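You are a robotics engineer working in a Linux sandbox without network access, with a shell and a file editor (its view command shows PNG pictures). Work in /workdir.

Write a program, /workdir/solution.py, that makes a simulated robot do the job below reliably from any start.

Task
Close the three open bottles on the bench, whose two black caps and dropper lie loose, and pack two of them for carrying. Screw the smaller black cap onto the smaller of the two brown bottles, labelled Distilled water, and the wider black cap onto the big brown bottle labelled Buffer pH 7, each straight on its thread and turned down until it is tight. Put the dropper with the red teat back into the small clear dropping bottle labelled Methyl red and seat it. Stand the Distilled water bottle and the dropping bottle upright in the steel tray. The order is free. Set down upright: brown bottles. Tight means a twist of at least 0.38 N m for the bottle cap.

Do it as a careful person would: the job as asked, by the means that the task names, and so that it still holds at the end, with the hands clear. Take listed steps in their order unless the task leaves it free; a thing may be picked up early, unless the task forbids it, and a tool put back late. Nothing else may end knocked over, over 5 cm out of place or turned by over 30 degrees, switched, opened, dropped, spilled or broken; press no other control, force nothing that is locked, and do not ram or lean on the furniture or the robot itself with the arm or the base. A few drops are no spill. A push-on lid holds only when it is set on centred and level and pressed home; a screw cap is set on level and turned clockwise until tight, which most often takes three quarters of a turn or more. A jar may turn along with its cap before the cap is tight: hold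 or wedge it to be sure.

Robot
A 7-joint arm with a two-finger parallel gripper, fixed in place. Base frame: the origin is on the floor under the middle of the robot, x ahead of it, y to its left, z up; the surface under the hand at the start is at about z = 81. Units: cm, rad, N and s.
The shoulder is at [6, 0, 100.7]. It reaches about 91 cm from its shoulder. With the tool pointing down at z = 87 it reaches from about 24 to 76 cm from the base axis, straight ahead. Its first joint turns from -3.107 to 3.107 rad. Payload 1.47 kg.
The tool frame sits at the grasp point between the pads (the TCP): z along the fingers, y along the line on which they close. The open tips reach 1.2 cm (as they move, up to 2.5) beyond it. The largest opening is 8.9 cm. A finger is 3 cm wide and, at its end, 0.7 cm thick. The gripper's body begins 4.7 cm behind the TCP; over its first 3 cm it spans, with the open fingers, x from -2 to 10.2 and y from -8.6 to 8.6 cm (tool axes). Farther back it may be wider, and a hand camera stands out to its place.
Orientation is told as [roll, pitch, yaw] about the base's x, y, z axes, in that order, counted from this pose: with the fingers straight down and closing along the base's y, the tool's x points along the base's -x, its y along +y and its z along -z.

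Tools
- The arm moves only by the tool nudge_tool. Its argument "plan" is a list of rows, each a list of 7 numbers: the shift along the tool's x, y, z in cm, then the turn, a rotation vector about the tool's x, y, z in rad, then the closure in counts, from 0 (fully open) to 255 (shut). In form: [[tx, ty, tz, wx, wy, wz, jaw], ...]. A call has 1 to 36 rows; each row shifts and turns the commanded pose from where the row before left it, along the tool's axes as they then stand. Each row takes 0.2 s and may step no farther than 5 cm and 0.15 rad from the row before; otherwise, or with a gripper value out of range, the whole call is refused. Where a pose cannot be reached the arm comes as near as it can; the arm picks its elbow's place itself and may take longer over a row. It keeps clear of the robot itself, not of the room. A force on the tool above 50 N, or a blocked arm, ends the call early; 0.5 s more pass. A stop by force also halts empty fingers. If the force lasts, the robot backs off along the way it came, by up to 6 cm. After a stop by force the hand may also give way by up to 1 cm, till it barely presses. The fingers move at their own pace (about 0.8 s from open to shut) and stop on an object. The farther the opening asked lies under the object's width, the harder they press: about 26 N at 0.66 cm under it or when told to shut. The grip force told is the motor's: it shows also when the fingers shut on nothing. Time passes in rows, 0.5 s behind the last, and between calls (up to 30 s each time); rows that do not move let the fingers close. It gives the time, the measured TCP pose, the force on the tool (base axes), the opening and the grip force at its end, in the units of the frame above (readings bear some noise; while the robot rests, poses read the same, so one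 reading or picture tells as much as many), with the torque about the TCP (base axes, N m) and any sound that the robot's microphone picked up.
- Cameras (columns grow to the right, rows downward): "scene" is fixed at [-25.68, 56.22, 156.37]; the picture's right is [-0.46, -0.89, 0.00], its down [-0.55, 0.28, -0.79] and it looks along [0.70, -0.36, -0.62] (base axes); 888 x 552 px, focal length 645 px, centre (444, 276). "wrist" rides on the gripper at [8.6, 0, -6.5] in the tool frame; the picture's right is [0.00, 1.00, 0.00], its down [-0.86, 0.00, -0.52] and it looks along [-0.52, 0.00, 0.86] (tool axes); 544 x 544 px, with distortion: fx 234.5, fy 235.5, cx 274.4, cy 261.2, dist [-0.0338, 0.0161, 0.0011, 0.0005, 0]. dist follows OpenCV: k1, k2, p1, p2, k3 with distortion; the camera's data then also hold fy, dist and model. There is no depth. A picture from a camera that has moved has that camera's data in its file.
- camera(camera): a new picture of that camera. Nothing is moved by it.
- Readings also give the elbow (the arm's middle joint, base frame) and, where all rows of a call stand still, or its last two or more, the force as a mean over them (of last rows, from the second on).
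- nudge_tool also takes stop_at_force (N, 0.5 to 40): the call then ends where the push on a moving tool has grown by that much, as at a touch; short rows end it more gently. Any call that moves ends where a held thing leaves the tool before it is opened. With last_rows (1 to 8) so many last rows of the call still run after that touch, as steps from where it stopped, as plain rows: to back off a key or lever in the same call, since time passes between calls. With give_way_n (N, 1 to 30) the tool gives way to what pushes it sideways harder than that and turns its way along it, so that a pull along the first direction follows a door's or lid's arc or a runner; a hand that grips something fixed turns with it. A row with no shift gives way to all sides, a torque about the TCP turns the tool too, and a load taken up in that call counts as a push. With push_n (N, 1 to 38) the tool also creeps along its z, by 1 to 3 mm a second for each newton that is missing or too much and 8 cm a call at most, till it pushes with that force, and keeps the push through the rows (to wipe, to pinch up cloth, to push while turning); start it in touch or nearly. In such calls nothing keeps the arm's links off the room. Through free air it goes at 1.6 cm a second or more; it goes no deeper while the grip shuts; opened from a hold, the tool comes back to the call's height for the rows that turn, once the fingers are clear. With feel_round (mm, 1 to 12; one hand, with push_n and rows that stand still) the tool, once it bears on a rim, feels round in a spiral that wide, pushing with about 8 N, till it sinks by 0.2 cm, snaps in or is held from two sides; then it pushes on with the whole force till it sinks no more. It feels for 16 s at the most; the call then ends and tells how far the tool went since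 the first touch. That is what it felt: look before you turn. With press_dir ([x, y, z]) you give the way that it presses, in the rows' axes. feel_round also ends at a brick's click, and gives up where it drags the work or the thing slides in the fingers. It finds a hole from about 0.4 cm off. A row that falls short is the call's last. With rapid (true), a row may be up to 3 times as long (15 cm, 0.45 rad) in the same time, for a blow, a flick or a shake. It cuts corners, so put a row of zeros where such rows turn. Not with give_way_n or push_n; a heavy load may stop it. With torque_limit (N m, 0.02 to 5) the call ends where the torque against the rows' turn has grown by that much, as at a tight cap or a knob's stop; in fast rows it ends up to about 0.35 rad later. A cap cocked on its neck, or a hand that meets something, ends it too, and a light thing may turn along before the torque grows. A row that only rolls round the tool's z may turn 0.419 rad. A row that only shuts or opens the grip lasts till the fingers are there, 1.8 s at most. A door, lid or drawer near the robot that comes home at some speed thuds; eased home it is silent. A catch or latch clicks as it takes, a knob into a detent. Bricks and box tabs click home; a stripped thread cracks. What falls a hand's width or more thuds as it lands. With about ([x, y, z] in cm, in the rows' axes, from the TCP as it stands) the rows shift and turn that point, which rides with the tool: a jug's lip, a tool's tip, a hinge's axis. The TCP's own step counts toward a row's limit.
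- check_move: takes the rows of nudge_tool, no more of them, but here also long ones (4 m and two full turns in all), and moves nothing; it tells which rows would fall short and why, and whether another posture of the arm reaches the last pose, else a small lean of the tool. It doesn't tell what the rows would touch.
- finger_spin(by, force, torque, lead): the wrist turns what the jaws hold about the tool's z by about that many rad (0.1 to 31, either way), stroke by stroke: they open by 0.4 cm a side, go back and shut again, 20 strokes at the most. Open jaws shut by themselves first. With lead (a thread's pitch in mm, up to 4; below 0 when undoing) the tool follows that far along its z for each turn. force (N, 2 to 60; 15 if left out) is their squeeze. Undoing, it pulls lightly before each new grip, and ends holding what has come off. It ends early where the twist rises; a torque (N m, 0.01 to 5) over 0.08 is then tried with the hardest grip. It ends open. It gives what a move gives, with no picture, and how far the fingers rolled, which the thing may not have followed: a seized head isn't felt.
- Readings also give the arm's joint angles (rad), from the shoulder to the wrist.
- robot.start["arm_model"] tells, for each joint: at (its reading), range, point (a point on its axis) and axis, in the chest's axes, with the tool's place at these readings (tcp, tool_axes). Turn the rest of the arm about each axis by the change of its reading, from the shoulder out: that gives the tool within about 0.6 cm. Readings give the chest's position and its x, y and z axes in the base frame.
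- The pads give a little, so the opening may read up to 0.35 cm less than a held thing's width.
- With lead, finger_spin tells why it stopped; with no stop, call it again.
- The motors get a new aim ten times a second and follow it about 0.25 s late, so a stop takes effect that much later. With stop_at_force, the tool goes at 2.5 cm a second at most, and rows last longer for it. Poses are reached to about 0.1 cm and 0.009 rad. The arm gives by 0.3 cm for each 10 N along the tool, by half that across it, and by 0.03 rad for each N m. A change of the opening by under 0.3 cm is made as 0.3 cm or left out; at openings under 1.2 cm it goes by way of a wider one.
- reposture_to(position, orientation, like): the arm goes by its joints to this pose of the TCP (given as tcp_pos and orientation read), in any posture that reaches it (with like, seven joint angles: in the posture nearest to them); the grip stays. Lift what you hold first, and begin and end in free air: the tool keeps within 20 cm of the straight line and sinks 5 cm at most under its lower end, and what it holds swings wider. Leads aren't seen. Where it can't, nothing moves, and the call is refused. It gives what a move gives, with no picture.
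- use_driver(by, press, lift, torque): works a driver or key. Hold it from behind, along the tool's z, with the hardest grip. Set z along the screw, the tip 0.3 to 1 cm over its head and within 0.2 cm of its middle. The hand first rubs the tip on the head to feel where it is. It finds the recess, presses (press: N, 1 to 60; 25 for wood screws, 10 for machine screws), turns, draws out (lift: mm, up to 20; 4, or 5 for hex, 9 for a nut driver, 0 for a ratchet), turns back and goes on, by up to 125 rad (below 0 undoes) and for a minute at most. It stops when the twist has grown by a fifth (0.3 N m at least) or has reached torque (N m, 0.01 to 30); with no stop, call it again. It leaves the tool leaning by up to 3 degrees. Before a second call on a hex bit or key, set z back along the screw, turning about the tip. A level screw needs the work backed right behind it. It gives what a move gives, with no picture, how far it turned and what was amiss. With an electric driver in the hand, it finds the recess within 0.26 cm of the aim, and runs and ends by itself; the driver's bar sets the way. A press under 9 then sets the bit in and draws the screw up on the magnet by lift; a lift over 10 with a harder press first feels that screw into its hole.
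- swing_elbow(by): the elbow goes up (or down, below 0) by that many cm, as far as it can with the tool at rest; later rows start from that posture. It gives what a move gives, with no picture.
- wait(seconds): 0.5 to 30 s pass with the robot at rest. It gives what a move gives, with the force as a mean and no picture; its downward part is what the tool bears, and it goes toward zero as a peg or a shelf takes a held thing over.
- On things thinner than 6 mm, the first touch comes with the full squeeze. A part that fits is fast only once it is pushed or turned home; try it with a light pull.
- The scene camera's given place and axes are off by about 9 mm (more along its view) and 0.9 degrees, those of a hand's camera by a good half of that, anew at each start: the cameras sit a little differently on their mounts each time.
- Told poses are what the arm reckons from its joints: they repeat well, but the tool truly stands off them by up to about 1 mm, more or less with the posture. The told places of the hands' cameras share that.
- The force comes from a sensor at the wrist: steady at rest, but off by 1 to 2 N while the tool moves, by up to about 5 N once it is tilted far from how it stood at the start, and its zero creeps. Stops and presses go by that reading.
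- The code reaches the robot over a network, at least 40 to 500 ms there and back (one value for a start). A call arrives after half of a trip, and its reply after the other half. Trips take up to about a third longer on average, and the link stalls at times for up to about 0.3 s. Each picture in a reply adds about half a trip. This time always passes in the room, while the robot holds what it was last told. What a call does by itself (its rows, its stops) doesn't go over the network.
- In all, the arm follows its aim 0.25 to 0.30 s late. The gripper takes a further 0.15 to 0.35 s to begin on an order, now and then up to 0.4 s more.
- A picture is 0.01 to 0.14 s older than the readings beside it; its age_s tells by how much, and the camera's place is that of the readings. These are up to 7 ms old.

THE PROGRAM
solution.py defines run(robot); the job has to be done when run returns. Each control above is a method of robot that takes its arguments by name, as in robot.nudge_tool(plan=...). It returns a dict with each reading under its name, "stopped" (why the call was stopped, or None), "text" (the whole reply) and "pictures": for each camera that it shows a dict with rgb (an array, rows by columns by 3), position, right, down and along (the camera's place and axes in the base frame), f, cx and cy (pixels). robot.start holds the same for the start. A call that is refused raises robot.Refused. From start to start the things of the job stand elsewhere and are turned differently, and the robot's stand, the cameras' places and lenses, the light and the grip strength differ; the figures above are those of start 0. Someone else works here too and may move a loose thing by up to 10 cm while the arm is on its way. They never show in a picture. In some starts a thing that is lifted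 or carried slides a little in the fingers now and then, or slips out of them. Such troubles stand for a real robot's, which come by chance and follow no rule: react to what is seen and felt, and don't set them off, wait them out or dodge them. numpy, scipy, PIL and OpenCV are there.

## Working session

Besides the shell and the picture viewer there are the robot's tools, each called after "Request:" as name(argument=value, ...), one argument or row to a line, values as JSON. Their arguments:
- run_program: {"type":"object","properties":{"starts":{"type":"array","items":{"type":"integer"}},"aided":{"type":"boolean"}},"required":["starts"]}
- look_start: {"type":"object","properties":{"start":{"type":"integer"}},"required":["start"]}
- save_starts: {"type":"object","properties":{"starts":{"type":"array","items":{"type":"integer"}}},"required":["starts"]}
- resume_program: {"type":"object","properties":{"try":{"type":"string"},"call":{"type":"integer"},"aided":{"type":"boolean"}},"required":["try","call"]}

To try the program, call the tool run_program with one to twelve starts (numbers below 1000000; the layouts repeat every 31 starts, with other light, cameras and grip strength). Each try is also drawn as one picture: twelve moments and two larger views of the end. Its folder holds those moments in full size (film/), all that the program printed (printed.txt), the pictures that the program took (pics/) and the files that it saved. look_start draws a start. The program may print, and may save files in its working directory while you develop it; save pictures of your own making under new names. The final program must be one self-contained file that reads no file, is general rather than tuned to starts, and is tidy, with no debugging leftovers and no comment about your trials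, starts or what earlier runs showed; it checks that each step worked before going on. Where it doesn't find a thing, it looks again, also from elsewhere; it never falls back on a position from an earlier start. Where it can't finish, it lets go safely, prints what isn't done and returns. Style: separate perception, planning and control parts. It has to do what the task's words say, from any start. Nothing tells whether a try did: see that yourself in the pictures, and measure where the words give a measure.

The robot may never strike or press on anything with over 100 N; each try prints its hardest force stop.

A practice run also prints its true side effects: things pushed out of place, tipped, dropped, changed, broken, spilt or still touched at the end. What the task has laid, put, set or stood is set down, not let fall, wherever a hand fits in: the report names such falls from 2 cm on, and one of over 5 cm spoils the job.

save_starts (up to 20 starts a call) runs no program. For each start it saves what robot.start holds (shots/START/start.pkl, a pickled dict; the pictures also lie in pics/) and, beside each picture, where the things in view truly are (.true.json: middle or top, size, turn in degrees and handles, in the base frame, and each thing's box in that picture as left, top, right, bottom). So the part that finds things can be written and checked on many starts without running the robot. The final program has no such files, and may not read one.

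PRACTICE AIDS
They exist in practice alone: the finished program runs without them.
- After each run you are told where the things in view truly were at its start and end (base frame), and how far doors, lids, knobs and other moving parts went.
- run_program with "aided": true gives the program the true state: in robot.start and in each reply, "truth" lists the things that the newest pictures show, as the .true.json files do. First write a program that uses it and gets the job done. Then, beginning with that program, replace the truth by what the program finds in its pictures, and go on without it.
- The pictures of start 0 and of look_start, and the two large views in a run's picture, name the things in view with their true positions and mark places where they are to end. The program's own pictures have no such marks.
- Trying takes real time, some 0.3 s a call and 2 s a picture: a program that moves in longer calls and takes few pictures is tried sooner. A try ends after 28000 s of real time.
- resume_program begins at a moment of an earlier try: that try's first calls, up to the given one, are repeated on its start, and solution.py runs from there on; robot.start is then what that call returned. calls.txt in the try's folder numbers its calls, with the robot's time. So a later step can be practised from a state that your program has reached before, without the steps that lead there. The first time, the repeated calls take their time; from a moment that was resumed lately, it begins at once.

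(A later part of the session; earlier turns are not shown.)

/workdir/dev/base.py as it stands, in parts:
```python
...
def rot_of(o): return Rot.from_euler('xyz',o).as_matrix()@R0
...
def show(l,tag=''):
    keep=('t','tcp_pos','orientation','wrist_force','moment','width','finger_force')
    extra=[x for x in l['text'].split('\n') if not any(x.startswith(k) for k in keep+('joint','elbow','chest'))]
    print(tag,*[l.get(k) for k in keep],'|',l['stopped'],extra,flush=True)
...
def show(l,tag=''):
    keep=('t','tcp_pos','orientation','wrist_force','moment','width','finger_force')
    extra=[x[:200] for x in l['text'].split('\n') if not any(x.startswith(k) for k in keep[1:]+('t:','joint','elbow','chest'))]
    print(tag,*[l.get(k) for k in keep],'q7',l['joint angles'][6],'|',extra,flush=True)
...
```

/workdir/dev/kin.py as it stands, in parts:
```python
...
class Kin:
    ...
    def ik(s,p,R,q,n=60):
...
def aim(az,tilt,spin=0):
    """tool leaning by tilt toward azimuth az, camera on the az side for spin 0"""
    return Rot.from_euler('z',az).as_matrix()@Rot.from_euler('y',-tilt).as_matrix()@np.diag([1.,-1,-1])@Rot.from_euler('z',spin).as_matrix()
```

Request:
resume_program(
  try="005_start0",
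  call=30,
  aided=true,
)

```text
start 0: the program ran to its end; ended at 82 s after 41 calls; force stops 0; side effects: distilled water is still touched; distilled water/cap is still touched; picture: runs/007_start0/film.png
truly, at the start (base frame, cm): reagent bottle middle [49.4, 4.8, 90.6], turned -28.0 degrees; reagent bottle middle [25.7, 57.9, 92.3], turned -21.0 degrees; dropping bottle middle [65.5, 16.4, 85.2], turned -77.0 degrees; steel tray top [50.2, 44.6, 81.3], turned -45.0 degrees; dropper middle [30.8, 30.8, 82.1], turned -45.0 degrees; bottle cap middle [53.0, 41.7, 82.7], turned -45.0 degrees
truly, at the end (base frame, cm): reagent bottle middle [49.2, 4.8, 90.6], turned -24.0 degrees; reagent bottle middle [25.7, 57.9, 92.3], turned -21.0 degrees; dropping bottle middle [65.5, 16.4, 85.2], turned -77.0 degrees; steel tray top [50.2, 44.6, 81.3], turned -45.0 degrees; bottle cap middle [49.2, 4.8, 99.2], turned 61.0 degrees; weighing beaker middle [74.2, 0.7, 84.0], turned -75.0 degrees; comparison tube middle [70.0, 22.3, 82.1], turned -135.0 degrees; dropper middle [30.8, 30.8, 82.1], turned -45.0 degrees; steel tray middle [50.2, 44.6, 83.1], turned -45.0 degrees
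.6, 15.5] [0.17, -0.03, -0.12] 3.33 25.0 q7 3.061 | ['out of reach, approached as far as the arm can: row 1 (row 1: joint 7 at its end (1 is at the shoulder); short by 0.0 cm and 0.035 rad)']
      [([49.4, 4.8, 90.6], -27.0), ([49.4, 4.8, 99.2], 58.0)] rel 85.0
grip 63.6 [49.17, 5.02, 99.46] [-0.001, 0.005, -0.817] [1.6, 2.0, 3.5] [0.25, -0.11, -0.05] 3.29 25.6 q7 3.061 | ['mean force: [1.27, 1.34, 2.91]']
push 64.7 [49.16, 5.03, 99.46] [0.0, 0.003, -0.817] [3.7, 1.8, 17.6] [0.18, -0.06, -0.09] 3.29 25.8 q7 3.061 | ['mean force: [3.12, 1.96, 14.92]', 'out of reach, approached as far as the arm can: row 2 (row 2: joint 7 at its end (1 is at the shoulder); short by 0.0 cm and 0.0 rad)']
turn 29 65.5 [49.16, 5.03, 99.46] [0.0, 0.003, -0.817] [3.8, 1.6, 17.9] [0.22, -0.05, -0.07] 3.29 26.2 q7 3.061 | ['out of reach, approached as far as the arm can: row 1 (row 1: joint 7 at its end (1 is at the shoulder); short by 0.0 cm and 0.035 rad)']
      [([49.3, 4.8, 90.6], -26.0), ([49.3, 4.8, 99.2], 59.0)] rel 85.0
grip 71.7 [49.11, 5.01, 99.48] [0.0, 0.0, -0.818] [2.1, 2.4, 12.7] [0.12, -0.14, -0.06] 3.29 25.8 q7 3.061 | ['mean force: [1.86, 2.32, 9.74]']
push 72.6 [49.1, 5.02, 99.48] [0.0, -0.001, -0.817] [3.5, 3.4, 25.5] [0.16, -0.13, -0.1] 3.29 25.5 q7 3.061 | ['out of reach, approached as far as the arm can: row 1 (row 1: joint 7 at its end (1 is at the shoulder); short by 0.0 cm and 0.0 rad)']
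turn 33 73.4 [49.1, 5.02, 99.48] [0.0, -0.003, -0.817] [3.7, 2.6, 26.1] [0.25, -0.18, -0.08] 3.29 25.6 q7 3.061 | ['out of reach, approached as far as the arm can: row 1 (row 1: joint 7 at its end (1 is at the shoulder); short by 0.0 cm and 0.035 rad)']
      [([49.2, 4.8, 90.6], -25.0), ([49.2, 4.8, 99.2], 60.0)] rel 85.0
grip 79.6 [49.04, 5.02, 99.44] [0.0, -0.003, -0.815] [2.0, 1.7, 19.8] [0.02, -0.18, -0.04] 3.29 25.9 q7 3.058 | ['mean force: [2.39, 2.03, 15.81]']
push 80.6 [49.01, 5.01, 99.44] [0.002, -0.007, -0.813] [5.9, 1.9, 33.6] [0.07, -0.02, -0.09] 3.29 26.2 q7 3.058 | ['mean force: [5.29, 2.22, 30.69]', 'out of reach, approached as far as the arm can: row 2 (row 2: joint 7 at its end (1 is at the shoulder); short by 0.0 cm and 0.0 rad)']
turn 38 81.4 [49.01, 5.02, 99.44] [0.002, -0.007, -0.813] [5.9, 1.9, 33.9] [0.07, -0.06, -0.06] 3.29 25.5 q7 3.058 | ['out of reach, approached as far as the arm can: row 1 (row 1: joint 7 at its end (1 is at the shoulder); short by 0.0 cm and 0.035 rad)']
      [([49.2, 4.8, 90.6], -24.0), ([49.2, 4.8, 99.2], 61.0)] rel 85.0
```

```bash
cd /workdir; d=$(ls -d runs/* | tail -1); head -5 $d/printed.txt; tail -1 $d/calls.txt
```

```text
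      [([49.4, 4.8, 90.6], -28.0), ([49.4, 4.8, 99.2], 57.0)] rel 85.0
grip 46.8 [49.34, 4.91, 100.45] [-0.007, 0.007, -0.824] [1.0, 0.9, 0.4] [0.02, -0.05, -0.01] 3.33 26.0 q7 3.061 | ['mean force: [0.49, 0.46, 0.37]']
push 47.8 [49.31, 4.93, 100.43] [0.0, 0.0, -0.824] [4.4, 0.4, 20.4] [0.07, 0.05, -0.09] 3.33 26.0 q7 3.065 | ['mean force: [3.13, 1.19, 14.36]', 'out of reach, approached as far as the arm can: row 2 (row 2: joint 7 at its end (1 is at the shoulder); short by 0.0 cm and 0.0 rad)']
turn 22 48.6 [49.31, 4.94, 100.43] [0.0, 0.0, -0.824] [4.2, 0.7, 20.1] [0.05, 0.0, -0.05] 3.33 25.5 q7 3.065 | ['out of reach, approached as far as the arm can: row 1 (row 1: joint 7 at its end (1 is at the shoulder); short by 0.0 cm and 0.035 rad)']
      [([49.4, 4.8, 90.6], -28.0), ([49.4, 4.8, 99.2], 57.0)] rel 85.0
71 81.5 s camera
```

```bash
cd /workdir; cat > dev/arm2.py <<'E'
def rz(a): return Rot.from_euler('z',a).as_matrix()
def azim(p): return float(np.arctan2(p[1],p[0]-6))
class Arm2:
    def __init__(s,robot,start=None):
        s.r=robot; s.last=robot.start; s.kin=Kin(start or robot.start)
        s.jaw=255 if robot.start['finger_force']>5 else int(round(255*(1-robot.start['width']/8.89))); s.sync()
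    p=property(lambda s:np.array(s.last['tcp_pos'],float))
    R=property(lambda s:rot_of(s.last['orientation']))
    q=property(lambda s:np.array(s.last['joint angles'],float))
    def sync(s): s.ap,s.aR=s.p,s.R
    def line(s,p,R,k,step,turn):
        w=Rot.from_matrix(s.aR.T@R).as_rotvec()
        n=int(max(1,np.ceil(np.linalg.norm(p-s.ap)/step),np.ceil(np.linalg.norm(w+[0,0,2*np.pi*k])/turn)))
        return [(s.ap+(p-s.ap)*t,s.aR@Rot.from_rotvec(w*t).as_matrix()@rz(2*np.pi*k*t)) for t in np.arange(1,n+1)/n]
    def ok(s,poses):
        q=s.q
        for p,R in poses:
            q=s.kin.ik(p,R,q)
            if q is None or abs(q[6])>3.04: return None
        return q
    def go(s,p,R=None,step=4.5,turn=0.13,**kw):
        p=np.array(p,float); R=s.aR if R is None else R
        for k in (0,1,-1):
            poses=s.line(p,R,k,step,turn); q=s.ok(poses)
            if q is not None: break
        else: raise RuntimeError(f'no path to {p} from {s.q}')
        s.qp=q
        for i in range(0,len(poses),36):
            rows=[]
            for pp,RR in poses[i:i+36]:
                rows.append([*map(float,s.aR.T@(pp-s.ap)),*map(float,Rot.from_matrix(s.aR.T@RR).as_rotvec()),s.jaw]); s.ap,s.aR=pp,RR
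            s.last=s.r.nudge_tool(plan=rows,**kw)
            if s.last['stopped'] or 'out of reach' in s.last['text']:
                s.sync()
                if 'stop_at_force' not in kw: show(s.last,'!!')
                break
        return s.last
    def raw(s,rows,**kw):
        s.last=s.r.nudge_tool(plan=[[*map(float,r),s.jaw] for r in rows],**kw); s.sync(); return s.last
    def open(s,w): s.grip(int(round(255*(1-w/8.89))))
    def grip(s,jaw=255):
        s.jaw=jaw; s.last=s.r.nudge_tool(plan=[[0,0,0,0,0,0,jaw]]); return s.last
ST0=None
E
python3 - <<'E'
import pickle
st=pickle.load(open('/workdir/shots/0/start.pkl','rb'))
open('/workdir/dev/arm2.py','a').write('ST0=%r\n'%{k:st[k] for k in ('arm_model','chest position')})
E
cat dev/base.py dev/kin.py dev/arm2.py > solution.py; cat >> solution.py <<'E'
def run(robot):
    a=Arm2(robot,ST0); print('arm_model' in robot.start)
    R=aim(0.1,0,-1.5)
    def rel():
        r=robot.camera(camera='wrist'); T=[t for t in r['truth'] if 'centre' in t and np.hypot(t['centre'][0]-49.4,t['centre'][1]-4.8)<3]
        print('     ',[(t['centre'],t['yaw']) for t in T],'rel',(T[1]['yaw']-T[0]['yaw'])%360); return np.array(T[1]['centre'])
    c=rel()
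    for pn,tl in ((22,0.40),(26,0.45),(29,0.5),(33,0.55),(38,0.65)):
        a.open(4.7); a.raw([[0,0,-2,0,0,0]]); 
        a.go([c[0],c[1],100.7],R)
        a.grip(255); show(a.last,'grip')
        a.raw([[0,0,0,0,0,0]]*6,push_n=pn); show(a.last,'push')
        a.raw([[0,0,0,0,0,0.03]]*25,push_n=pn,torque_limit=tl); show(a.last,'turn %d'%pn); c=rel()
E
```

```text
(no output)
```

Request:
resume_program(
  try="005_start0",
  call=30,
  aided=true,
)

```text
start 0: the program ran to its end; ended at 115 s after 36 calls; force stops 0; side effects: distilled water is still touched; distilled water/cap is still touched; picture: runs/008_start0/film.png
truly, at the start (base frame, cm): reagent bottle middle [49.4, 4.8, 90.6], turned -28.0 degrees; reagent bottle middle [25.7, 57.9, 92.3], turned -21.0 degrees; dropping bottle middle [65.5, 16.4, 85.2], turned -77.0 degrees; steel tray top [50.2, 44.6, 81.3], turned -45.0 degrees; dropper middle [30.8, 30.8, 82.1], turned -45.0 degrees; bottle cap middle [53.0, 41.7, 82.7], turned -45.0 degrees
truly, at the end (base frame, cm): reagent bottle middle [51.1, 5.4, 90.6], turned -73.0 degrees; reagent bottle middle [25.7, 57.9, 92.3], turned -21.0 degrees; dropping bottle middle [65.5, 16.4, 85.2], turned -77.0 degrees; steel tray top [50.2, 44.6, 81.3], turned -45.0 degrees; bottle cap middle [51.1, 5.4, 99.2], turned -7.0 degrees; weighing beaker middle [74.2, 0.7, 84.0], turned -75.0 degrees; comparison tube middle [70.0, 22.3, 82.1], turned -135.0 degrees; dropper middle [30.8, 30.8, 82.1], turned -45.0 degrees; steel tray middle [50.2, 44.6, 83.1], turned -45.0 degrees
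, -2.231] [0.7, 0.2, 1.1] [0.08, -0.03, 0.02] 3.33 26.0 q7 -0.798 | ['stopped in row 24: the torque grew by the amount asked; the commanded pose is now the measured one']
      [([49.6, 4.9, 90.6], -33.0), ([49.6, 4.9, 99.1], 33.0)] rel 66.0
grip 65.6 [49.63, 4.94, 100.67] [0.0, -0.004, -1.537] [0.8, -0.3, 0.3] [0.03, -0.01, 0.0] 3.39 25.8 q7 -1.477 | ['mean force: [0.51, -0.32, 0.29]']
push 67.4 [49.74, 4.93, 100.66] [0.011, -0.002, -1.536] [-8.3, -0.7, 27.0] [-0.06, 0.38, 0.05] 3.39 26.0 q7 -1.48 | ['mean force: [-6.26, -0.29, 20.49]']
turn 26 75.4 [50.09, 4.94, 99.6] [0.009, 0.014, -2.279] [0.3, 0.1, 25.3] [0.05, 0.27, 0.24] 3.36 25.7 q7 -0.747 | []
      [([50.0, 4.9, 90.6], -49.0), ([50.0, 4.9, 99.1], 17.0)] rel 66.0
grip 81.8 [50.01, 4.95, 100.75] [0.0, -0.002, -1.539] [0.9, 0.5, 0.2] [0.07, -0.03, 0.01] 3.33 26.2 q7 -1.48 | ['mean force: [0.71, 0.23, 0.21]']
push 83.6 [50.11, 4.96, 100.72] [0.01, -0.002, -1.541] [-8.4, -0.3, 28.6] [-0.08, 0.41, -0.08] 3.33 25.6 q7 -1.477 | ['mean force: [-6.32, 0.05, 22.03]']
turn 29 91.3 [50.36, 4.99, 99.4] [0.003, 0.009, -2.189] [-0.7, 0.2, 0.9] [0.09, -0.01, -0.02] 3.39 26.0 q7 -0.84 | ['stopped in row 23: the torque grew by the amount asked; the commanded pose is now the measured one']
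      [([50.3, 5.0, 90.6], -57.0), ([50.3, 5.0, 99.2], 9.0)] rel 66.0
grip 96.5 [50.29, 5.09, 100.74] [0.002, -0.005, -1.536] [1.3, -0.6, 0.8] [0.11, -0.04, 0.0] 3.39 26.2 q7 -1.48 | ['mean force: [0.71, -0.55, 0.56]']
push 98.3 [50.49, 5.07, 100.28] [0.009, -0.003, -1.539] [-8.1, -1.1, 27.8] [0.01, 0.43, -0.1] 3.39 25.7 q7 -1.477 | ['mean force: [-6.37, -1.15, 22.2]']
turn 33 102.7 [50.65, 5.17, 99.52] [0.004, 0.0, -1.852] [0.8, -1.3, 1.4] [0.12, 0.17, 0.0] 3.29 26.3 q7 -1.168 | ['stopped in row 12: the torque grew by the amount asked; the commanded pose is now the measured one']
      [([50.6, 5.2, 90.6], -64.0), ([50.6, 5.2, 99.2], 2.0)] rel 66.0
grip 108.3 [50.61, 5.2, 100.71] [0.003, 0.0, -1.543] [1.0, -0.3, 0.5] [0.08, -0.06, 0.0] 3.43 25.8 q7 -1.475 | ['mean force: [0.82, -0.36, 0.35]']
push 110.1 [50.82, 5.24, 99.88] [0.014, 0.002, -1.543] [-6.9, -0.6, 26.6] [0.04, 0.41, -0.02] 3.39 26.3 q7 -1.477 | ['mean force: [-6.26, -0.86, 21.03]']
turn 38 114.6 [51.17, 5.33, 99.46] [0.004, 0.009, -1.813] [-3.0, -0.4, 2.4] [0.1, 0.27, -0.01] 3.39 25.7 q7 -1.211 | ['stopped in row 11: the torque grew by the amount asked; the commanded pose is now the measured one']
      [([51.1, 5.4, 90.6], -73.0), ([51.1, 5.4, 99.2], -7.0)] rel 66.0
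```

```bash
cd /workdir; d=$(ls -d runs/* | tail -1); head -3 $d/printed.txt; tail -1 $d/calls.txt
```

```text
True
      [([49.4, 4.8, 90.6], -28.0), ([49.4, 4.8, 99.2], 57.0)] rel 85.0
grip 49.4 [49.4, 4.87, 100.7] [0.002, 0.0, -1.55] [1.3, -0.3, 0.6] [0.05, -0.09, 0.0] 3.36 25.9 q7 -1.466 | ['mean force: [0.84, -0.25, 0.47]']
66 114.7 s camera
```

```bash
cd /workdir; d=$(ls -d runs/* | tail -1); sed -n 4,6p $d/printed.txt
```

```text
push 51.2 [49.48, 4.86, 100.68] [0.007, 0.0, -1.552] [-4.8, -0.3, 21.1] [-0.08, 0.33, -0.05] 3.39 26.0 q7 -1.466 | ['mean force: [-4.01, -0.31, 17.8]']
turn 22 59.6 [49.69, 4.94, 100.3] [0.005, 0.016, -2.231] [0.7, 0.2, 1.1] [0.08, -0.03, 0.02] 3.33 26.0 q7 -0.798 | ['stopped in row 24: the torque grew by the amount asked; the commanded pose is now the measured one']
      [([49.6, 4.9, 90.6], -33.0), ([49.6, 4.9, 99.1], 33.0)] rel 66.0
```

```bash
cd /workdir; cat dev/base.py dev/kin.py dev/arm2.py > solution.py; cat >> solution.py <<'E'
def run(robot):
    a=Arm2(robot); a.grip(255); f=[a.last['finger_force']]
    for k in range(3): f.append(robot.wait(seconds=0.5)['finger_force'])
    print('GRIP',f)
E
```

```text
(no output)
```

Request:
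run_program(
  starts=[0,1,2,3,4,5],
  aided=true,
)

```text
start 0: the program ran to its end; ended at 5 s after 4 calls; force stops 0; side effects: none; picture: runs/009_start0/film.png
truly, at the start (base frame, cm): reagent bottle middle [49.4, 4.8, 90.6], turned -28.0 degrees; reagent bottle middle [25.7, 57.9, 92.3], turned -21.0 degrees; dropping bottle middle [65.5, 16.4, 85.2], turned -77.0 degrees; steel tray top [50.2, 44.6, 81.3], turned -45.0 degrees; dropper middle [30.8, 30.8, 82.1], turned -45.0 degrees; bottle cap middle [53.0, 41.7, 82.7], turned -45.0 degrees
truly, at the end (base frame, cm): reagent bottle middle [49.4, 4.8, 90.6], turned -28.0 degrees; reagent bottle middle [25.7, 57.9, 92.3], turned -21.0 degrees; dropping bottle middle [65.5, 16.4, 85.2], turned -77.0 degrees; steel tray top [50.2, 44.6, 81.3], turned -45.0 degrees; dropper middle [30.8, 30.8, 82.1], turned -45.0 degrees; bottle cap middle [53.0, 41.7, 82.7], turned -45.0 degrees
GRIP [19.0, 19.6, 19.5, 19.4]

start 1: the program ran to its end; ended at 5 s after 4 calls; force stops 0; side effects: none; picture: runs/009_start1/film.png
truly, at the start (base frame, cm): reagent bottle middle [49.1, 12.9, 90.6], turned -180.0 degrees; reagent bottle middle [18.7, 62.3, 92.3], turned 84.0 degrees; dropping bottle middle [33.2, 36.6, 85.2], turned 122.0 degrees; steel tray top [46.7, 55.2, 81.3], turned -45.0 degrees
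truly, at the end (base frame, cm): reagent bottle middle [49.1, 12.9, 90.6], turned -180.0 degrees; reagent bottle middle [18.7, 62.3, 92.3], turned 84.0 degrees; dropping bottle middle [33.2, 36.6, 85.2], turned 122.0 degrees; steel tray top [46.7, 55.2, 81.3], turned -45.0 degrees
GRIP [21.3, 21.4, 21.6, 22.1]

start 2: the program ran to its end; ended at 6 s after 4 calls; force stops 0; side effects: none; picture: runs/009_start2/film.png
truly, at the start (base frame, cm): reagent bottle middle [37.3, 40.0, 90.6], turned 180.0 degrees; reagent bottle middle [19.7, 73.5, 92.3], turned -21.0 degrees; dropping bottle middle [55.1, 28.7, 85.2], turned 13.0 degrees; steel tray top [46.6, 55.2, 81.3], turned -45.0 degrees; dropper middle [27.3, 41.4, 82.1], turned -45.0 degrees
truly, at the end (base frame, cm): reagent bottle middle [37.3, 40.0, 90.6], turned 180.0 degrees; reagent bottle middle [19.7, 73.5, 92.3], turned -21.0 degrees; dropping bottle middle [55.1, 28.7, 85.2], turned 13.0 degrees; steel tray top [46.6, 55.2, 81.3], turned -45.0 degrees; dropper middle [27.3, 41.4, 82.1], turned -45.0 degrees
GRIP [22.3, 22.4, 22.7, 22.9]

start 3: the program ran to its end; ended at 6 s after 4 calls; force stops 0; side effects: none; picture: runs/009_start3/film.png
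truly, at the start (base frame, cm): reagent bottle middle [47.7, 12.3, 90.6], turned -34.0 degrees; reagent bottle middle [27.6, 48.2, 92.3], turned 70.0 degrees; dropping bottle middle [73.9, 36.9, 85.2], turned -154.0 degrees; steel tray top [53.7, 48.1, 81.3], turned -45.0 degrees; dropper middle [34.3, 34.4, 82.1], turned -45.0 degrees
truly, at the end (base frame, cm): reagent bottle middle [47.7, 12.3, 90.6], turned -34.0 degrees; reagent bottle middle [27.6, 48.2, 92.3], turned 70.0 degrees; dropping bottle middle [73.9, 36.9, 85.2], turned -154.0 degrees; steel tray top [53.7, 48.1, 81.3], turned -45.0 degrees; dropper middle [34.3, 34.4, 82.1], turned -45.0 degrees
GRIP [19.0, 19.2, 18.5, 19.1]

start 4: the program ran to its end; ended at 5 s after 4 calls; force stops 0; side effects: none; picture: runs/009_start4/film.png
truly, at the start (base frame, cm): reagent bottle middle [41.2, 20.4, 90.6], turned 142.0 degrees; reagent bottle middle [15.8, 69.7, 92.3], turned 95.0 degrees; dropping bottle middle [63.8, 49.8, 85.2], turned 56.0 degrees; steel tray top [46.7, 55.2, 81.3], turned -45.0 degrees; dropper middle [27.3, 41.4, 82.1], turned -45.0 degrees
truly, at the end (base frame, cm): reagent bottle middle [41.2, 20.4, 90.6], turned 142.0 degrees; reagent bottle middle [15.8, 69.7, 92.3], turned 95.0 degrees; dropping bottle middle [63.8, 49.8, 85.2], turned 56.0 degrees; steel tray top [46.7, 55.2, 81.3], turned -45.0 degrees; dropper middle [27.3, 41.4, 82.1], turned -45.0 degrees
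GRIP [20.3, 20.6, 20.3, 20.1]

start 5: the program ran to its end; ended at 6 s after 4 calls; force stops 0; side effects: none; picture: runs/009_start5/film.png
truly, at the start (base frame, cm): reagent bottle middle [33.8, 21.7, 90.6], turned -106.0 degrees; reagent bottle middle [12.4, 61.1, 92.3], turned 124.0 degrees; dropping bottle middle [46.9, 5.5, 85.2], turned 51.0 degrees; steel tray top [46.6, 48.1, 81.3], turned -45.0 degrees; dropper middle [27.3, 34.4, 82.1], turned -45.0 degrees
truly, at the end (base frame, cm): reagent bottle middle [33.8, 21.7, 90.6], turned -106.0 degrees; reagent bottle middle [12.4, 61.1, 92.3], turned 124.0 degrees; dropping bottle middle [46.9, 5.5, 85.2], turned 51.0 degrees; steel tray top [46.6, 48.1, 81.3], turned -45.0 degrees; dropper middle [27.3, 34.4, 82.1], turned -45.0 degrees
GRIP [21.8, 22.6, 22.6, 22.5]
```

```bash
cd /workdir; grep GRIP runs/*/printed.txt
```

```text
runs/009_start0/printed.txt:GRIP [19.0, 19.6, 19.5, 19.4]
runs/009_start1/printed.txt:GRIP [21.3, 21.4, 21.6, 22.1]
runs/009_start2/printed.txt:GRIP [22.3, 22.4, 22.7, 22.9]
runs/009_start3/printed.txt:GRIP [19.0, 19.2, 18.5, 19.1]
runs/009_start4/printed.txt:GRIP [20.3, 20.6, 20.3, 20.1]
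runs/009_start5/printed.txt:GRIP [21.8, 22.6, 22.6, 22.5]
```

```bash
cd /workdir; cat >> dev/arm2.py <<'E'
def relax(a,pn,F0,M0,n=3):
    for k in range(n):
        F=np.array(a.last['wrist_force'])-F0; M=np.array(a.last['moment'])-M0; F[2]=0; M[2]=0
        R=a.R; d=R.T@(0.02*F); w=R.T@(0.02*M)
        a.raw([[*d,*w]]+[[0]*6]*2,push_n=pn); show(a.last,'  relax')
E
cat dev/base.py dev/kin.py dev/arm2.py > solution.py; cat >> solution.py <<'E'
def run(robot):
    a=Arm2(robot,ST0)
    def rel():
        r=robot.camera(camera='wrist'); T=[t for t in r['truth'] if 'centre' in t and np.hypot(t['centre'][0]-49.4,t['centre'][1]-4.8)<3]
        print('     ',[(t['centre'],t['yaw']) for t in T],'rel',(T[1]['yaw']-T[0]['yaw'])%360); return np.array(T[1]['centre'])
    c=rel()
    a.open(4.7); a.raw([[0,0,-2,0,0,0]]); 
    out=[]
    for d in range(0,50,4):
        a.go([c[0],c[1],100.7],aim(0.1,0,-1.5+np.radians(d))); a.grip(255); out.append((d,a.last['width'],a.last['moment'][2])); a.open(4.3)
    print(out); c=rel()
    R=aim(0.1,0,-1.5)
    for pn,tl in ((24,0.55),(24,0.55)):
        a.open(4.7); a.raw([[0,0,-2,0,0,0]]); 
        a.go([c[0],c[1],100.9],R); F0=np.array(a.last['wrist_force']); M0=np.array(a.last['moment'])
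        a.grip(255); show(a.last,'grip')
        a.raw([[0,0,0,0,0,0]]*6,push_n=pn); show(a.last,'push')
        relax(a,pn,F0,M0)
        for k in range(5):
            a.raw([[0,0,0,0,0,0.06]]*2,push_n=pn); show(a.last,'turn %d'%pn); c=rel()
E
```

```text
(no output)
```

Request:
resume_program(
  try="005_start0",
  call=30,
  aided=true,
)

```text
start 0: the program ran to its end; ended at 127 s after 79 calls; force stops 0; side effects: distilled water/cap is still touched; picture: runs/010_start0/film.png
truly, at the start (base frame, cm): reagent bottle middle [49.4, 4.8, 90.6], turned -28.0 degrees; reagent bottle middle [25.7, 57.9, 92.3], turned -21.0 degrees; dropping bottle middle [65.5, 16.4, 85.2], turned -77.0 degrees; steel tray top [50.2, 44.6, 81.3], turned -45.0 degrees; dropper middle [30.8, 30.8, 82.1], turned -45.0 degrees; bottle cap middle [53.0, 41.7, 82.7], turned -45.0 degrees
truly, at the end (base frame, cm): reagent bottle middle [49.5, 4.9, 90.6], turned -36.0 degrees; reagent bottle middle [25.7, 57.9, 92.3], turned -21.0 degrees; dropping bottle middle [65.5, 16.4, 85.2], turned -77.0 degrees; steel tray top [50.2, 44.6, 81.3], turned -45.0 degrees; bottle cap middle [49.5, 4.9, 99.1], turned 29.0 degrees; weighing beaker middle [74.2, 0.7, 84.0], turned -75.0 degrees; comparison tube middle [70.0, 22.3, 82.1], turned -135.0 degrees; dropper middle [30.8, 30.8, 82.1], turned -45.0 degrees; steel tray middle [50.2, 44.6, 83.1], turned -45.0 degrees
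 52.0)] rel 80.0
turn 24 106.7 [49.41, 4.8, 100.8] [0.012, -0.007, -1.77] [-0.9, -0.9, 22.7] [0.04, 0.2, 0.26] 3.39 25.3 q7 -1.243 | []
      [([49.4, 4.8, 90.6], -28.0), ([49.4, 4.8, 99.2], 47.0)] rel 75.0
turn 24 107.8 [49.43, 4.83, 100.72] [0.009, -0.003, -1.885] [-0.6, -1.4, 22.6] [0.06, 0.14, 0.28] 3.39 26.1 q7 -1.131 | []
      [([49.4, 4.8, 90.6], -28.0), ([49.4, 4.8, 99.2], 43.0)] rel 71.0
turn 24 109.0 [49.42, 4.85, 100.59] [0.012, 0.0, -2.011] [-1.1, -1.5, 22.2] [0.07, 0.07, 0.29] 3.36 25.6 q7 -1.007 | []
      [([49.4, 4.8, 90.6], -28.0), ([49.4, 4.8, 99.1], 41.0)] rel 69.0
turn 24 110.1 [49.44, 4.83, 100.5] [0.007, 0.0, -2.124] [-0.7, 0.3, 22.9] [0.06, 0.15, 0.31] 3.33 25.9 q7 -0.895 | []
      [([49.4, 4.8, 90.6], -28.0), ([49.4, 4.8, 99.1], 38.0)] rel 66.0
grip 116.2 [49.41, 4.77, 100.98] [-0.002, -0.002, -1.54] [-0.1, -0.4, 0.6] [0.06, -0.02, 0.0] 3.39 25.9 q7 -1.48 | ['mean force: [-0.15, -0.54, 0.52]']
push 118.0 [49.48, 4.78, 100.95] [0.007, -0.002, -1.538] [-6.8, -2.1, 23.7] [0.01, 0.24, 0.03] 3.39 25.8 q7 -1.48 | ['mean force: [-5.94, -1.76, 19.26]']
  relax 119.3 [49.43, 4.77, 100.94] [0.009, -0.002, -1.536] [-5.7, -2.0, 23.3] [0.06, 0.27, 0.08] 3.39 25.6 q7 -1.482 | ['mean force: [-5.79, -1.79, 23.2]']
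  relax 120.5 [49.43, 4.75, 100.95] [0.01, 0.002, -1.54] [-2.1, -1.0, 23.3] [0.05, 0.07, 0.16] 3.39 26.2 q7 -1.482 | ['mean force: [-2.65, -1.02, 23.14]']
  relax 121.7 [49.43, 4.76, 100.94] [0.009, 0.0, -1.536] [-2.4, -1.3, 25.0] [0.0, 0.14, 0.26] 3.39 25.4 q7 -1.484 | ['mean force: [-2.24, -1.22, 24.22]']
turn 24 122.7 [49.45, 4.79, 100.86] [0.005, 0.0, -1.648] [-0.7, -0.8, 22.5] [0.11, 0.03, 0.38] 3.39 26.3 q7 -1.372 | []
      [([49.4, 4.9, 90.6], -32.0), ([49.4, 4.9, 99.1], 33.0)] rel 65.0
turn 24 123.9 [49.49, 4.83, 100.72] [0.007, 0.0, -1.77] [-0.1, 0.4, 21.5] [0.1, 0.04, 0.31] 3.43 25.6 q7 -1.25 | []
      [([49.5, 4.9, 90.6], -36.0), ([49.5, 4.9, 99.1], 30.0)] rel 66.0
turn 24 125.0 [49.46, 4.82, 100.5] [0.005, 0.0, -1.892] [-0.3, 0.1, 21.0] [0.05, 0.07, 0.2] 3.43 26.3 q7 -1.129 | []
      [([49.5, 4.9, 90.6], -36.0), ([49.5, 4.9, 99.1], 30.0)] rel 66.0
turn 24 126.2 [49.46, 4.83, 100.29] [0.009, 0.0, -2.012] [0.8, 0.1, 19.8] [-0.01, 0.08, 0.22] 3.39 25.7 q7 -1.007 | []
      [([49.5, 4.9, 90.6], -36.0), ([49.5, 4.9, 99.1], 30.0)] rel 66.0
turn 24 127.3 [49.46, 4.78, 100.13] [0.004, 0.005, -2.129] [-0.8, 0.1, 22.2] [0.11, 0.08, 0.3] 3.36 25.9 q7 -0.897 | []
      [([49.5, 4.9, 90.6], -36.0), ([49.5, 4.9, 99.1], 29.0)] rel 65.0
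```

```bash
cd /workdir; d=$(ls -d runs/* | tail -1); head -19 $d/printed.txt; tail -1 $d/calls.txt
```

```text
      [([49.4, 4.8, 90.6], -28.0), ([49.4, 4.8, 99.2], 57.0)] rel 85.0
[(0, 3.39, 0.0), (4, 3.39, 0.0), (8, 3.39, -0.02), (12, 3.36, -0.01), (16, 3.33, 0.0), (20, 3.33, 0.03), (24, 3.36, 0.02), (28, 3.39, 0.0), (32, 3.43, 0.0), (36, 3.43, 0.03), (40, 3.39, 0.0), (44, 3.39, -0.01), (48, 3.33, -0.04)]
      [([49.4, 4.8, 90.6], -28.0), ([49.4, 4.8, 99.2], 57.0)] rel 85.0
grip 99.1 [49.41, 4.82, 100.93] [-0.005, -0.004, -1.541] [0.9, -0.4, 0.8] [0.07, -0.06, 0.0] 3.39 26.1 q7 -1.477 | ['mean force: [0.49, -0.54, 0.58]']
push 100.9 [49.44, 4.83, 100.93] [0.003, -0.003, -1.541] [-7.0, -0.7, 24.1] [-0.04, 0.24, -0.02] 3.39 25.8 q7 -1.475 | ['mean force: [-5.74, -1.07, 19.32]']
  relax 102.1 [49.4, 4.82, 100.92] [0.007, -0.003, -1.541] [-4.9, -1.5, 23.0] [-0.01, 0.21, 0.01] 3.39 25.8 q7 -1.475 | ['mean force: [-4.99, -1.37, 23.27]']
  relax 103.3 [49.41, 4.81, 100.92] [0.005, -0.003, -1.543] [-4.3, -1.4, 23.1] [-0.01, 0.04, -0.03] 3.39 25.6 q7 -1.475 | ['mean force: [-4.18, -1.33, 22.99]']
  relax 104.5 [49.4, 4.82, 100.91] [0.007, -0.009, -1.547] [-2.0, -0.3, 23.6] [0.12, 0.08, -0.1] 3.39 25.9 q7 -1.466 | ['mean force: [-1.69, -0.49, 23.35]']
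turn 24 105.6 [49.4, 4.81, 100.9] [0.009, -0.007, -1.65] [-1.0, -0.2, 23.3] [-0.07, 0.11, 0.21] 3.39 26.1 q7 -1.365 | []
      [([49.4, 4.8, 90.6], -28.0), ([49.4, 4.8, 99.2], 52.0)] rel 80.0
turn 24 106.7 [49.41, 4.8, 100.8] [0.012, -0.007, -1.77] [-0.9, -0.9, 22.7] [0.04, 0.2, 0.26] 3.39 25.3 q7 -1.243 | []
      [([49.4, 4.8, 90.6], -28.0), ([49.4, 4.8, 99.2], 47.0)] rel 75.0
turn 24 107.8 [49.43, 4.83, 100.72] [0.009, -0.003, -1.885] [-0.6, -1.4, 22.6] [0.06, 0.14, 0.28] 3.39 26.1 q7 -1.131 | []
      [([49.4, 4.8, 90.6], -28.0), ([49.4, 4.8, 99.2], 43.0)] rel 71.0
turn 24 109.0 [49.42, 4.85, 100.59] [0.012, 0.0, -2.011] [-1.1, -1.5, 22.2] [0.07, 0.07, 0.29] 3.36 25.6 q7 -1.007 | []
      [([49.4, 4.8, 90.6], -28.0), ([49.4, 4.8, 99.1], 41.0)] rel 69.0
turn 24 110.1 [49.44, 4.83, 100.5] [0.007, 0.0, -2.124] [-0.7, 0.3, 22.9] [0.06, 0.15, 0.31] 3.33 25.9 q7 -0.895 | []
      [([49.4, 4.8, 90.6], -28.0), ([49.4, 4.8, 99.1], 38.0)] rel 66.0
grip 116.2 [49.41, 4.77, 100.98] [-0.002, -0.002, -1.54] [-0.1, -0.4, 0.6] [0.06, -0.02, 0.0] 3.39 25.9 q7 -1.48 | ['mean force: [-0.15, -0.54, 0.52]']
109 127.4 s camera
```

```bash
cd /workdir; cat dev/base.py dev/kin.py dev/arm2.py > solution.py; cat >> solution.py <<'E'
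def run(robot):
    a=Arm2(robot)
    B=np.array([25.7,57.9])
    def rel():
        r=robot.camera(camera='wrist'); T=[t for t in r['truth'] if 'centre' in t and np.hypot(*(t['centre'][:2]-B))<3 and 'bottle' in t['name']]
        print('     ',[(t['centre'],t['yaw']) for t in T],'rel',(T[1]['yaw']-T[0]['yaw'])%360); return np.array(T[1]['centre'])
    R=aim(0.87,0,-1.6)
    a.go([36,36,108],R); a.open(6.3)
    a.go([46.65,48.1,92],R); a.go([46.65,48.1,84.2],R,step=1); a.grip(); show(a.last,'grip')
    a.go([46.65,48.1,92]); a.go([36,45,107.5]);R=aim(azim(B),0,-2.8)
    a.go([*B,107.3],R); a.go([*B,103],step=0.1,stop_at_force=4); show(a.last,'touch'); rel()
    a.raw([[0,0,0,0,0,0.2]]*28,push_n=8,torque_limit=0.12); show(a.last,'run'); c=rel()
    a.open(5.6); a.raw([[0,0,-2,0,0,0]]); R=aim(azim(B),0,-1.6)
    a.go([c[0],c[1],c[2]+1.5],R); a.grip()
    for pn,tl in ((5,.1),(5,.15),(5,.2),(8,.25),(10,.3),(13,.35),(15,.4),(18,.45),(20,.5),(23,.55),(25,.6)):
        a.raw([[0,0,0,0,0,0]]*5+[[0,0,0,0,0,0.03]]*25,push_n=pn,torque_limit=tl); print(pn,tl,a.last['tcp_pos'],a.last['orientation'][2],a.last['moment'][2],a.last['width'],(a.last['stopped'] or '')[:18],end=''); c=rel()
E
```

```text
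(no output)
```

Request:
run_program(
  starts=[0],
  aided=true,
)

```text
start 0: the program ran to its end; ended at 70 s after 38 calls; force stops 0; side effects: stock solution/cap is still touched; picture: runs/011_start0/film.png
truly, at the start (base frame, cm): reagent bottle middle [49.4, 4.8, 90.6], turned -28.0 degrees; reagent bottle middle [25.7, 57.9, 92.3], turned -21.0 degrees; dropping bottle middle [65.5, 16.4, 85.2], turned -77.0 degrees; steel tray top [50.2, 44.6, 81.3], turned -45.0 degrees; dropper middle [30.8, 30.8, 82.1], turned -45.0 degrees; bottle cap middle [53.0, 41.7, 82.7], turned -45.0 degrees
truly, at the end (base frame, cm): reagent bottle middle [49.4, 4.8, 90.6], turned -28.0 degrees; reagent bottle middle [25.5, 58.1, 92.3], turned -24.0 degrees; dropping bottle middle [65.5, 16.4, 85.2], turned -77.0 degrees; steel tray top [50.2, 44.6, 81.3], turned -45.0 degrees; bottle cap middle [25.5, 58.1, 102.7], turned 56.0 degrees; bath beaker middle [39.6, 70.7, 87.3], turned -75.0 degrees; stirrer plate middle [18.0, 85.9, 86.0], turned -45.0 degrees; porcelain pestle middle [51.0, 60.9, 82.3], turned -45.0 degrees; steel tray middle [50.2, 44.6, 83.1], turned -45.0 degrees; sponge middle [-3.6, 64.3, 82.6]; dropper middle [30.8, 30.8, 82.1], turned -45.0 degrees; bottle cap middle [53.0, 41.7, 82.7], turned -45.0 degrees; end cupboard right drawer middle [35.8, 42.8, 63.2], slid to 0.0 (shut 0.0, open 36.0)
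truly, parts that move: end cupboard right drawer slides from 0 (shut) to 360 (open) mm: 0 at the start, 0 to 0 on the way, 0 at the end; end socket cover turns from 0 (shut) to 140 (open) degrees: -0 at the start, -0 to -0 on the way, -0 at the end; stirrer plate stir dial turns from 0 (shut) to 180 (open) degrees: 0 at the start, 0 to 0 on the way, 0 at the end; stirrer plate heat dial turns from 270 (shut) to 0 (open) degrees: 270 at the start, 270 to 270 on the way, 270 at the end
grip 10.8 [46.66, 48.09, 84.25] [0.002, 0.002, -0.674] [-0.1, -0.1, 0.0] [0.01, -0.01, 0.0] 4.27 25.8 q7 -1.562 | ['mean force: [0.04, -0.12, 0.05]']
touch 19.5 [25.66, 57.93, 106.54] [0.0, 0.002, 0.899] [-0.2, -0.2, 0.7] [-0.03, -0.05, -0.01] 4.27 26.2 q7 -2.695 | ["stopped in row 11: the force on the tool changed by as much as was asked; the commanded pose now lies on the row's line, as far along as the tool got"]
      [([25.7, 57.9, 92.3], -21.0), ([25.7, 57.9, 105.0], 45.0)] rel 66.0
run 27.6 [25.75, 57.78, 104.18] [0.002, -0.003, 1.578] [-0.3, -4.2, 8.1] [-0.14, 0.11, 0.04] 4.23 25.7 q7 2.719 | []
      [([25.7, 57.8, 92.4], -21.0), ([25.7, 57.8, 102.7], 83.0)] rel 104.0
5 0.1 [25.64, 57.91, 104.2] -0.405 -0.12 4.23 stopped in row 10:      [([25.7, 57.8, 92.3], -21.0), ([25.7, 57.8, 102.7], 77.0)] rel 98.0
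5 0.15 [25.64, 57.92, 104.2] -0.44 -0.18 4.23 stopped in row 8:       [([25.7, 57.8, 92.3], -21.0), ([25.7, 57.8, 102.7], 75.0)] rel 96.0
5 0.2 [25.63, 57.92, 104.2] -0.469 -0.21 4.23 stopped in row 8:       [([25.7, 57.8, 92.3], -21.0), ([25.7, 57.8, 102.7], 74.0)] rel 95.0
8 0.25 [25.62, 57.91, 104.2] -0.496 -0.2 4.23 stopped in row 8:       [([25.7, 57.8, 92.3], -20.0), ([25.7, 57.8, 102.7], 72.0)] rel 92.0
10 0.3 [25.6, 57.92, 104.18] -0.531 -0.15 4.2 stopped in row 8:       [([25.7, 57.8, 92.3], -20.0), ([25.7, 57.8, 102.7], 70.0)] rel 90.0
13 0.35 [25.58, 57.89, 104.14] -0.56 -0.13 4.2 stopped in row 8:       [([25.7, 57.8, 92.3], -19.0), ([25.7, 57.8, 102.7], 70.0)] rel 89.0
15 0.4 [25.53, 57.93, 104.09] -0.656 -0.06 4.17 stopped in row 10:      [([25.6, 57.8, 92.3], -20.0), ([25.6, 57.8, 102.7], 69.0)] rel 89.0
18 0.45 [25.51, 57.95, 104.06] -0.701 -0.08 4.17 stopped in row 8:       [([25.6, 57.8, 92.4], -19.0), ([25.6, 57.8, 102.7], 67.0)] rel 86.0
20 0.5 [25.48, 57.98, 103.96] -0.759 0.01 4.17 stopped in row 8:       [([25.6, 57.8, 92.3], -20.0), ([25.6, 57.8, 102.7], 66.0)] rel 86.0
23 0.55 [25.48, 58.14, 103.82] -0.883 0.05 4.2 stopped in row 11:      [([25.6, 57.9, 92.4], -21.0), ([25.6, 57.9, 102.7], 62.0)] rel 83.0
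25 0.6 [25.4, 58.37, 103.73] -1.028 -0.09 4.23 stopped in row 12:      [([25.5, 58.1, 92.3], -24.0), ([25.5, 58.1, 102.7], 56.0)] rel 80.0
```

```bash
cd /workdir; sed -n 10,18p runs/011_start0/calls.txt; cat dev/base.py dev/kin.py dev/arm2.py > solution.py; cat >> solution.py <<'E'
def run(robot):
    a=Arm2(robot,ST0)
    B=np.array([25.7,57.9])
    def rel():
        r=robot.camera(camera='wrist'); T=[t for t in r['truth'] if 'centre' in t and np.hypot(*(t['centre'][:2]-B))<3 and 'bottle' in t['name']]
        print('     ',T[0]['yaw'],'rel',(T[1]['yaw']-T[0]['yaw'])%360); return np.array(T[1]['centre'])
    a.raw([[0,0,0,0,0,0]]*5,push_n=18); print(a.last['moment'],a.last['wrist_force'])
    for k in range(16):
        a.raw([[0,0,0,0,0,0.045]],push_n=18); print(k,a.last['tcp_pos'][2],round(np.degrees(a.last['orientation'][2]),1),a.last['moment'],a.last['wrist_force'],a.last['width'],end=''); c=rel()
E
```

```text
10 19.5 s camera
11 27.6 s nudge_tool
12 27.7 s camera
13 29.4 s nudge_tool
14 30.2 s nudge_tool
15 37.6 s nudge_tool
16 39.6 s nudge_tool
17 42.2 s nudge_tool
18 42.3 s camera
```

Request:
resume_program(
  try="011_start0",
  call=16,
  aided=true,
)

```text
start 0: the program ran to its end; ended at 56 s after 33 calls; force stops 0; side effects: stock solution/cap is still touched; picture: runs/012_start0/film.png
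truly, at the start (base frame, cm): reagent bottle middle [49.4, 4.8, 90.6], turned -28.0 degrees; reagent bottle middle [25.7, 57.9, 92.3], turned -21.0 degrees; dropping bottle middle [65.5, 16.4, 85.2], turned -77.0 degrees; steel tray top [50.2, 44.6, 81.3], turned -45.0 degrees; dropper middle [30.8, 30.8, 82.1], turned -45.0 degrees; bottle cap middle [53.0, 41.7, 82.7], turned -45.0 degrees
truly, at the end (base frame, cm): reagent bottle middle [49.4, 4.8, 90.6], turned -28.0 degrees; reagent bottle middle [25.7, 57.9, 92.3], turned -29.0 degrees; dropping bottle middle [65.5, 16.4, 85.2], turned -77.0 degrees; steel tray top [50.2, 44.6, 81.3], turned -45.0 degrees; bottle cap middle [25.7, 57.9, 102.7], turned 52.0 degrees; bath beaker middle [39.6, 70.7, 87.3], turned -75.0 degrees; stirrer plate middle [18.0, 85.9, 86.0], turned -45.0 degrees; porcelain pestle middle [51.0, 60.9, 82.3], turned -45.0 degrees; steel tray middle [50.2, 44.6, 83.1], turned -45.0 degrees; dropper middle [30.8, 30.8, 82.1], turned -45.0 degrees; sponge middle [-3.6, 64.3, 82.6]; bottle cap middle [53.0, 41.7, 82.7], turned -45.0 degrees; end cupboard right drawer middle [35.8, 42.8, 63.2], slid to 0.0 (shut 0.0, open 36.0)
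truly, parts that move: end cupboard right drawer slides from 0 (shut) to 360 (open) mm: 0 at the start, 0 to 0 on the way, 0 at the end; end socket cover turns from 0 (shut) to 140 (open) degrees: -0 at the start, -0 to -0 on the way, -0 at the end; stirrer plate stir dial turns from 0 (shut) to 180 (open) degrees: 0 at the start, 0 to 0 on the way, 0 at the end
[-0.31, 0.14, -0.05] [-0.2, -2.5, 17.9]
0 104.19 -19.9 [-0.25, 0.02, 0.04] [-0.7, -3.2, 17.9] 4.23      -21.0 rel 102.0
1 104.18 -22.4 [-0.2, 0.08, 0.09] [-0.4, -3.0, 17.6] 4.23      -21.0 rel 99.0
2 104.18 -24.7 [-0.23, 0.05, 0.12] [-0.7, -2.4, 17.9] 4.2      -21.0 rel 97.0
3 104.18 -27.4 [-0.26, 0.1, 0.22] [-0.4, -2.9, 17.8] 4.2      -21.0 rel 94.0
4 104.17 -29.6 [-0.23, 0.05, 0.24] [-0.4, -3.1, 17.7] 4.2      -21.0 rel 92.0
5 104.11 -32.4 [-0.21, -0.02, 0.24] [-0.7, -4.0, 17.5] 4.2      -21.0 rel 91.0
6 104.06 -34.9 [-0.23, 0.02, 0.22] [-1.2, -3.4, 17.6] 4.17      -21.0 rel 91.0
7 104.04 -37.0 [-0.31, -0.03, 0.34] [-1.7, -2.7, 17.6] 4.13      -21.0 rel 90.0
8 104.02 -39.8 [-0.29, 0.01, 0.41] [-0.6, -3.7, 17.6] 4.13      -21.0 rel 88.0
9 104.01 -42.2 [-0.33, 0.01, 0.42] [-0.6, -3.4, 17.7] 4.13      -21.0 rel 86.0
10 103.99 -44.5 [-0.3, -0.06, 0.46] [-1.6, -3.3, 17.7] 4.17      -21.0 rel 85.0
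11 103.98 -47.1 [-0.27, 0.07, 0.44] [-0.9, -2.0, 17.5] 4.17      -22.0 rel 83.0
12 103.97 -49.9 [-0.12, 0.01, 0.54] [0.0, -1.3, 17.3] 4.17      -24.0 rel 83.0
13 103.96 -52.1 [-0.23, -0.02, 0.52] [0.3, -1.1, 17.5] 4.17      -25.0 rel 82.0
14 103.95 -55.0 [-0.09, -0.03, 0.44] [-0.5, -1.4, 17.0] 4.17      -27.0 rel 82.0
15 103.94 -57.5 [-0.07, -0.06, 0.44] [-0.4, -1.4, 16.9] 4.17      -29.0 rel 81.0
```

```bash
cd /workdir; cat dev/base.py dev/kin.py dev/arm2.py > solution.py; cat >> solution.py <<'E'
def run(robot):
    a=Arm2(robot,ST0)
    def rel():
        r=robot.camera(camera='wrist'); T=[t for t in r['truth'] if 'centre' in t and np.hypot(t['centre'][0]-49.4,t['centre'][1]-4.8)<3]
        print('  ',T[0]['yaw'],'rel',(T[1]['yaw']-T[0]['yaw'])%360); return np.array(T[1]['centre'])
    a.open(4.7); a.raw([[0,0,-2,0,0,0]]); 
    a.go([49.4,4.8,101.0],aim(0.1,0,-1.5+0.31)); a.grip()
    a.raw([[0,0,0,0,0,0]]*6,push_n=24); 
    a.raw([[*(a.R.T@[-0.25,-0.05,0]),*(a.R.T@[0,0.012,0])]]+[[0]*6]*2,push_n=24); print(a.last['moment'],a.last['wrist_force'])
    for k in range(22):
        a.raw([[0,0,0,0,0,0.045]],push_n=24 if k<14 else 26); print(k,a.last['tcp_pos'][2],round(np.degrees(a.last['orientation'][2]),1),a.last['moment'],a.last['wrist_force'],a.last['width'],end=''); c=rel()
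E
```

```text
(no output)
```

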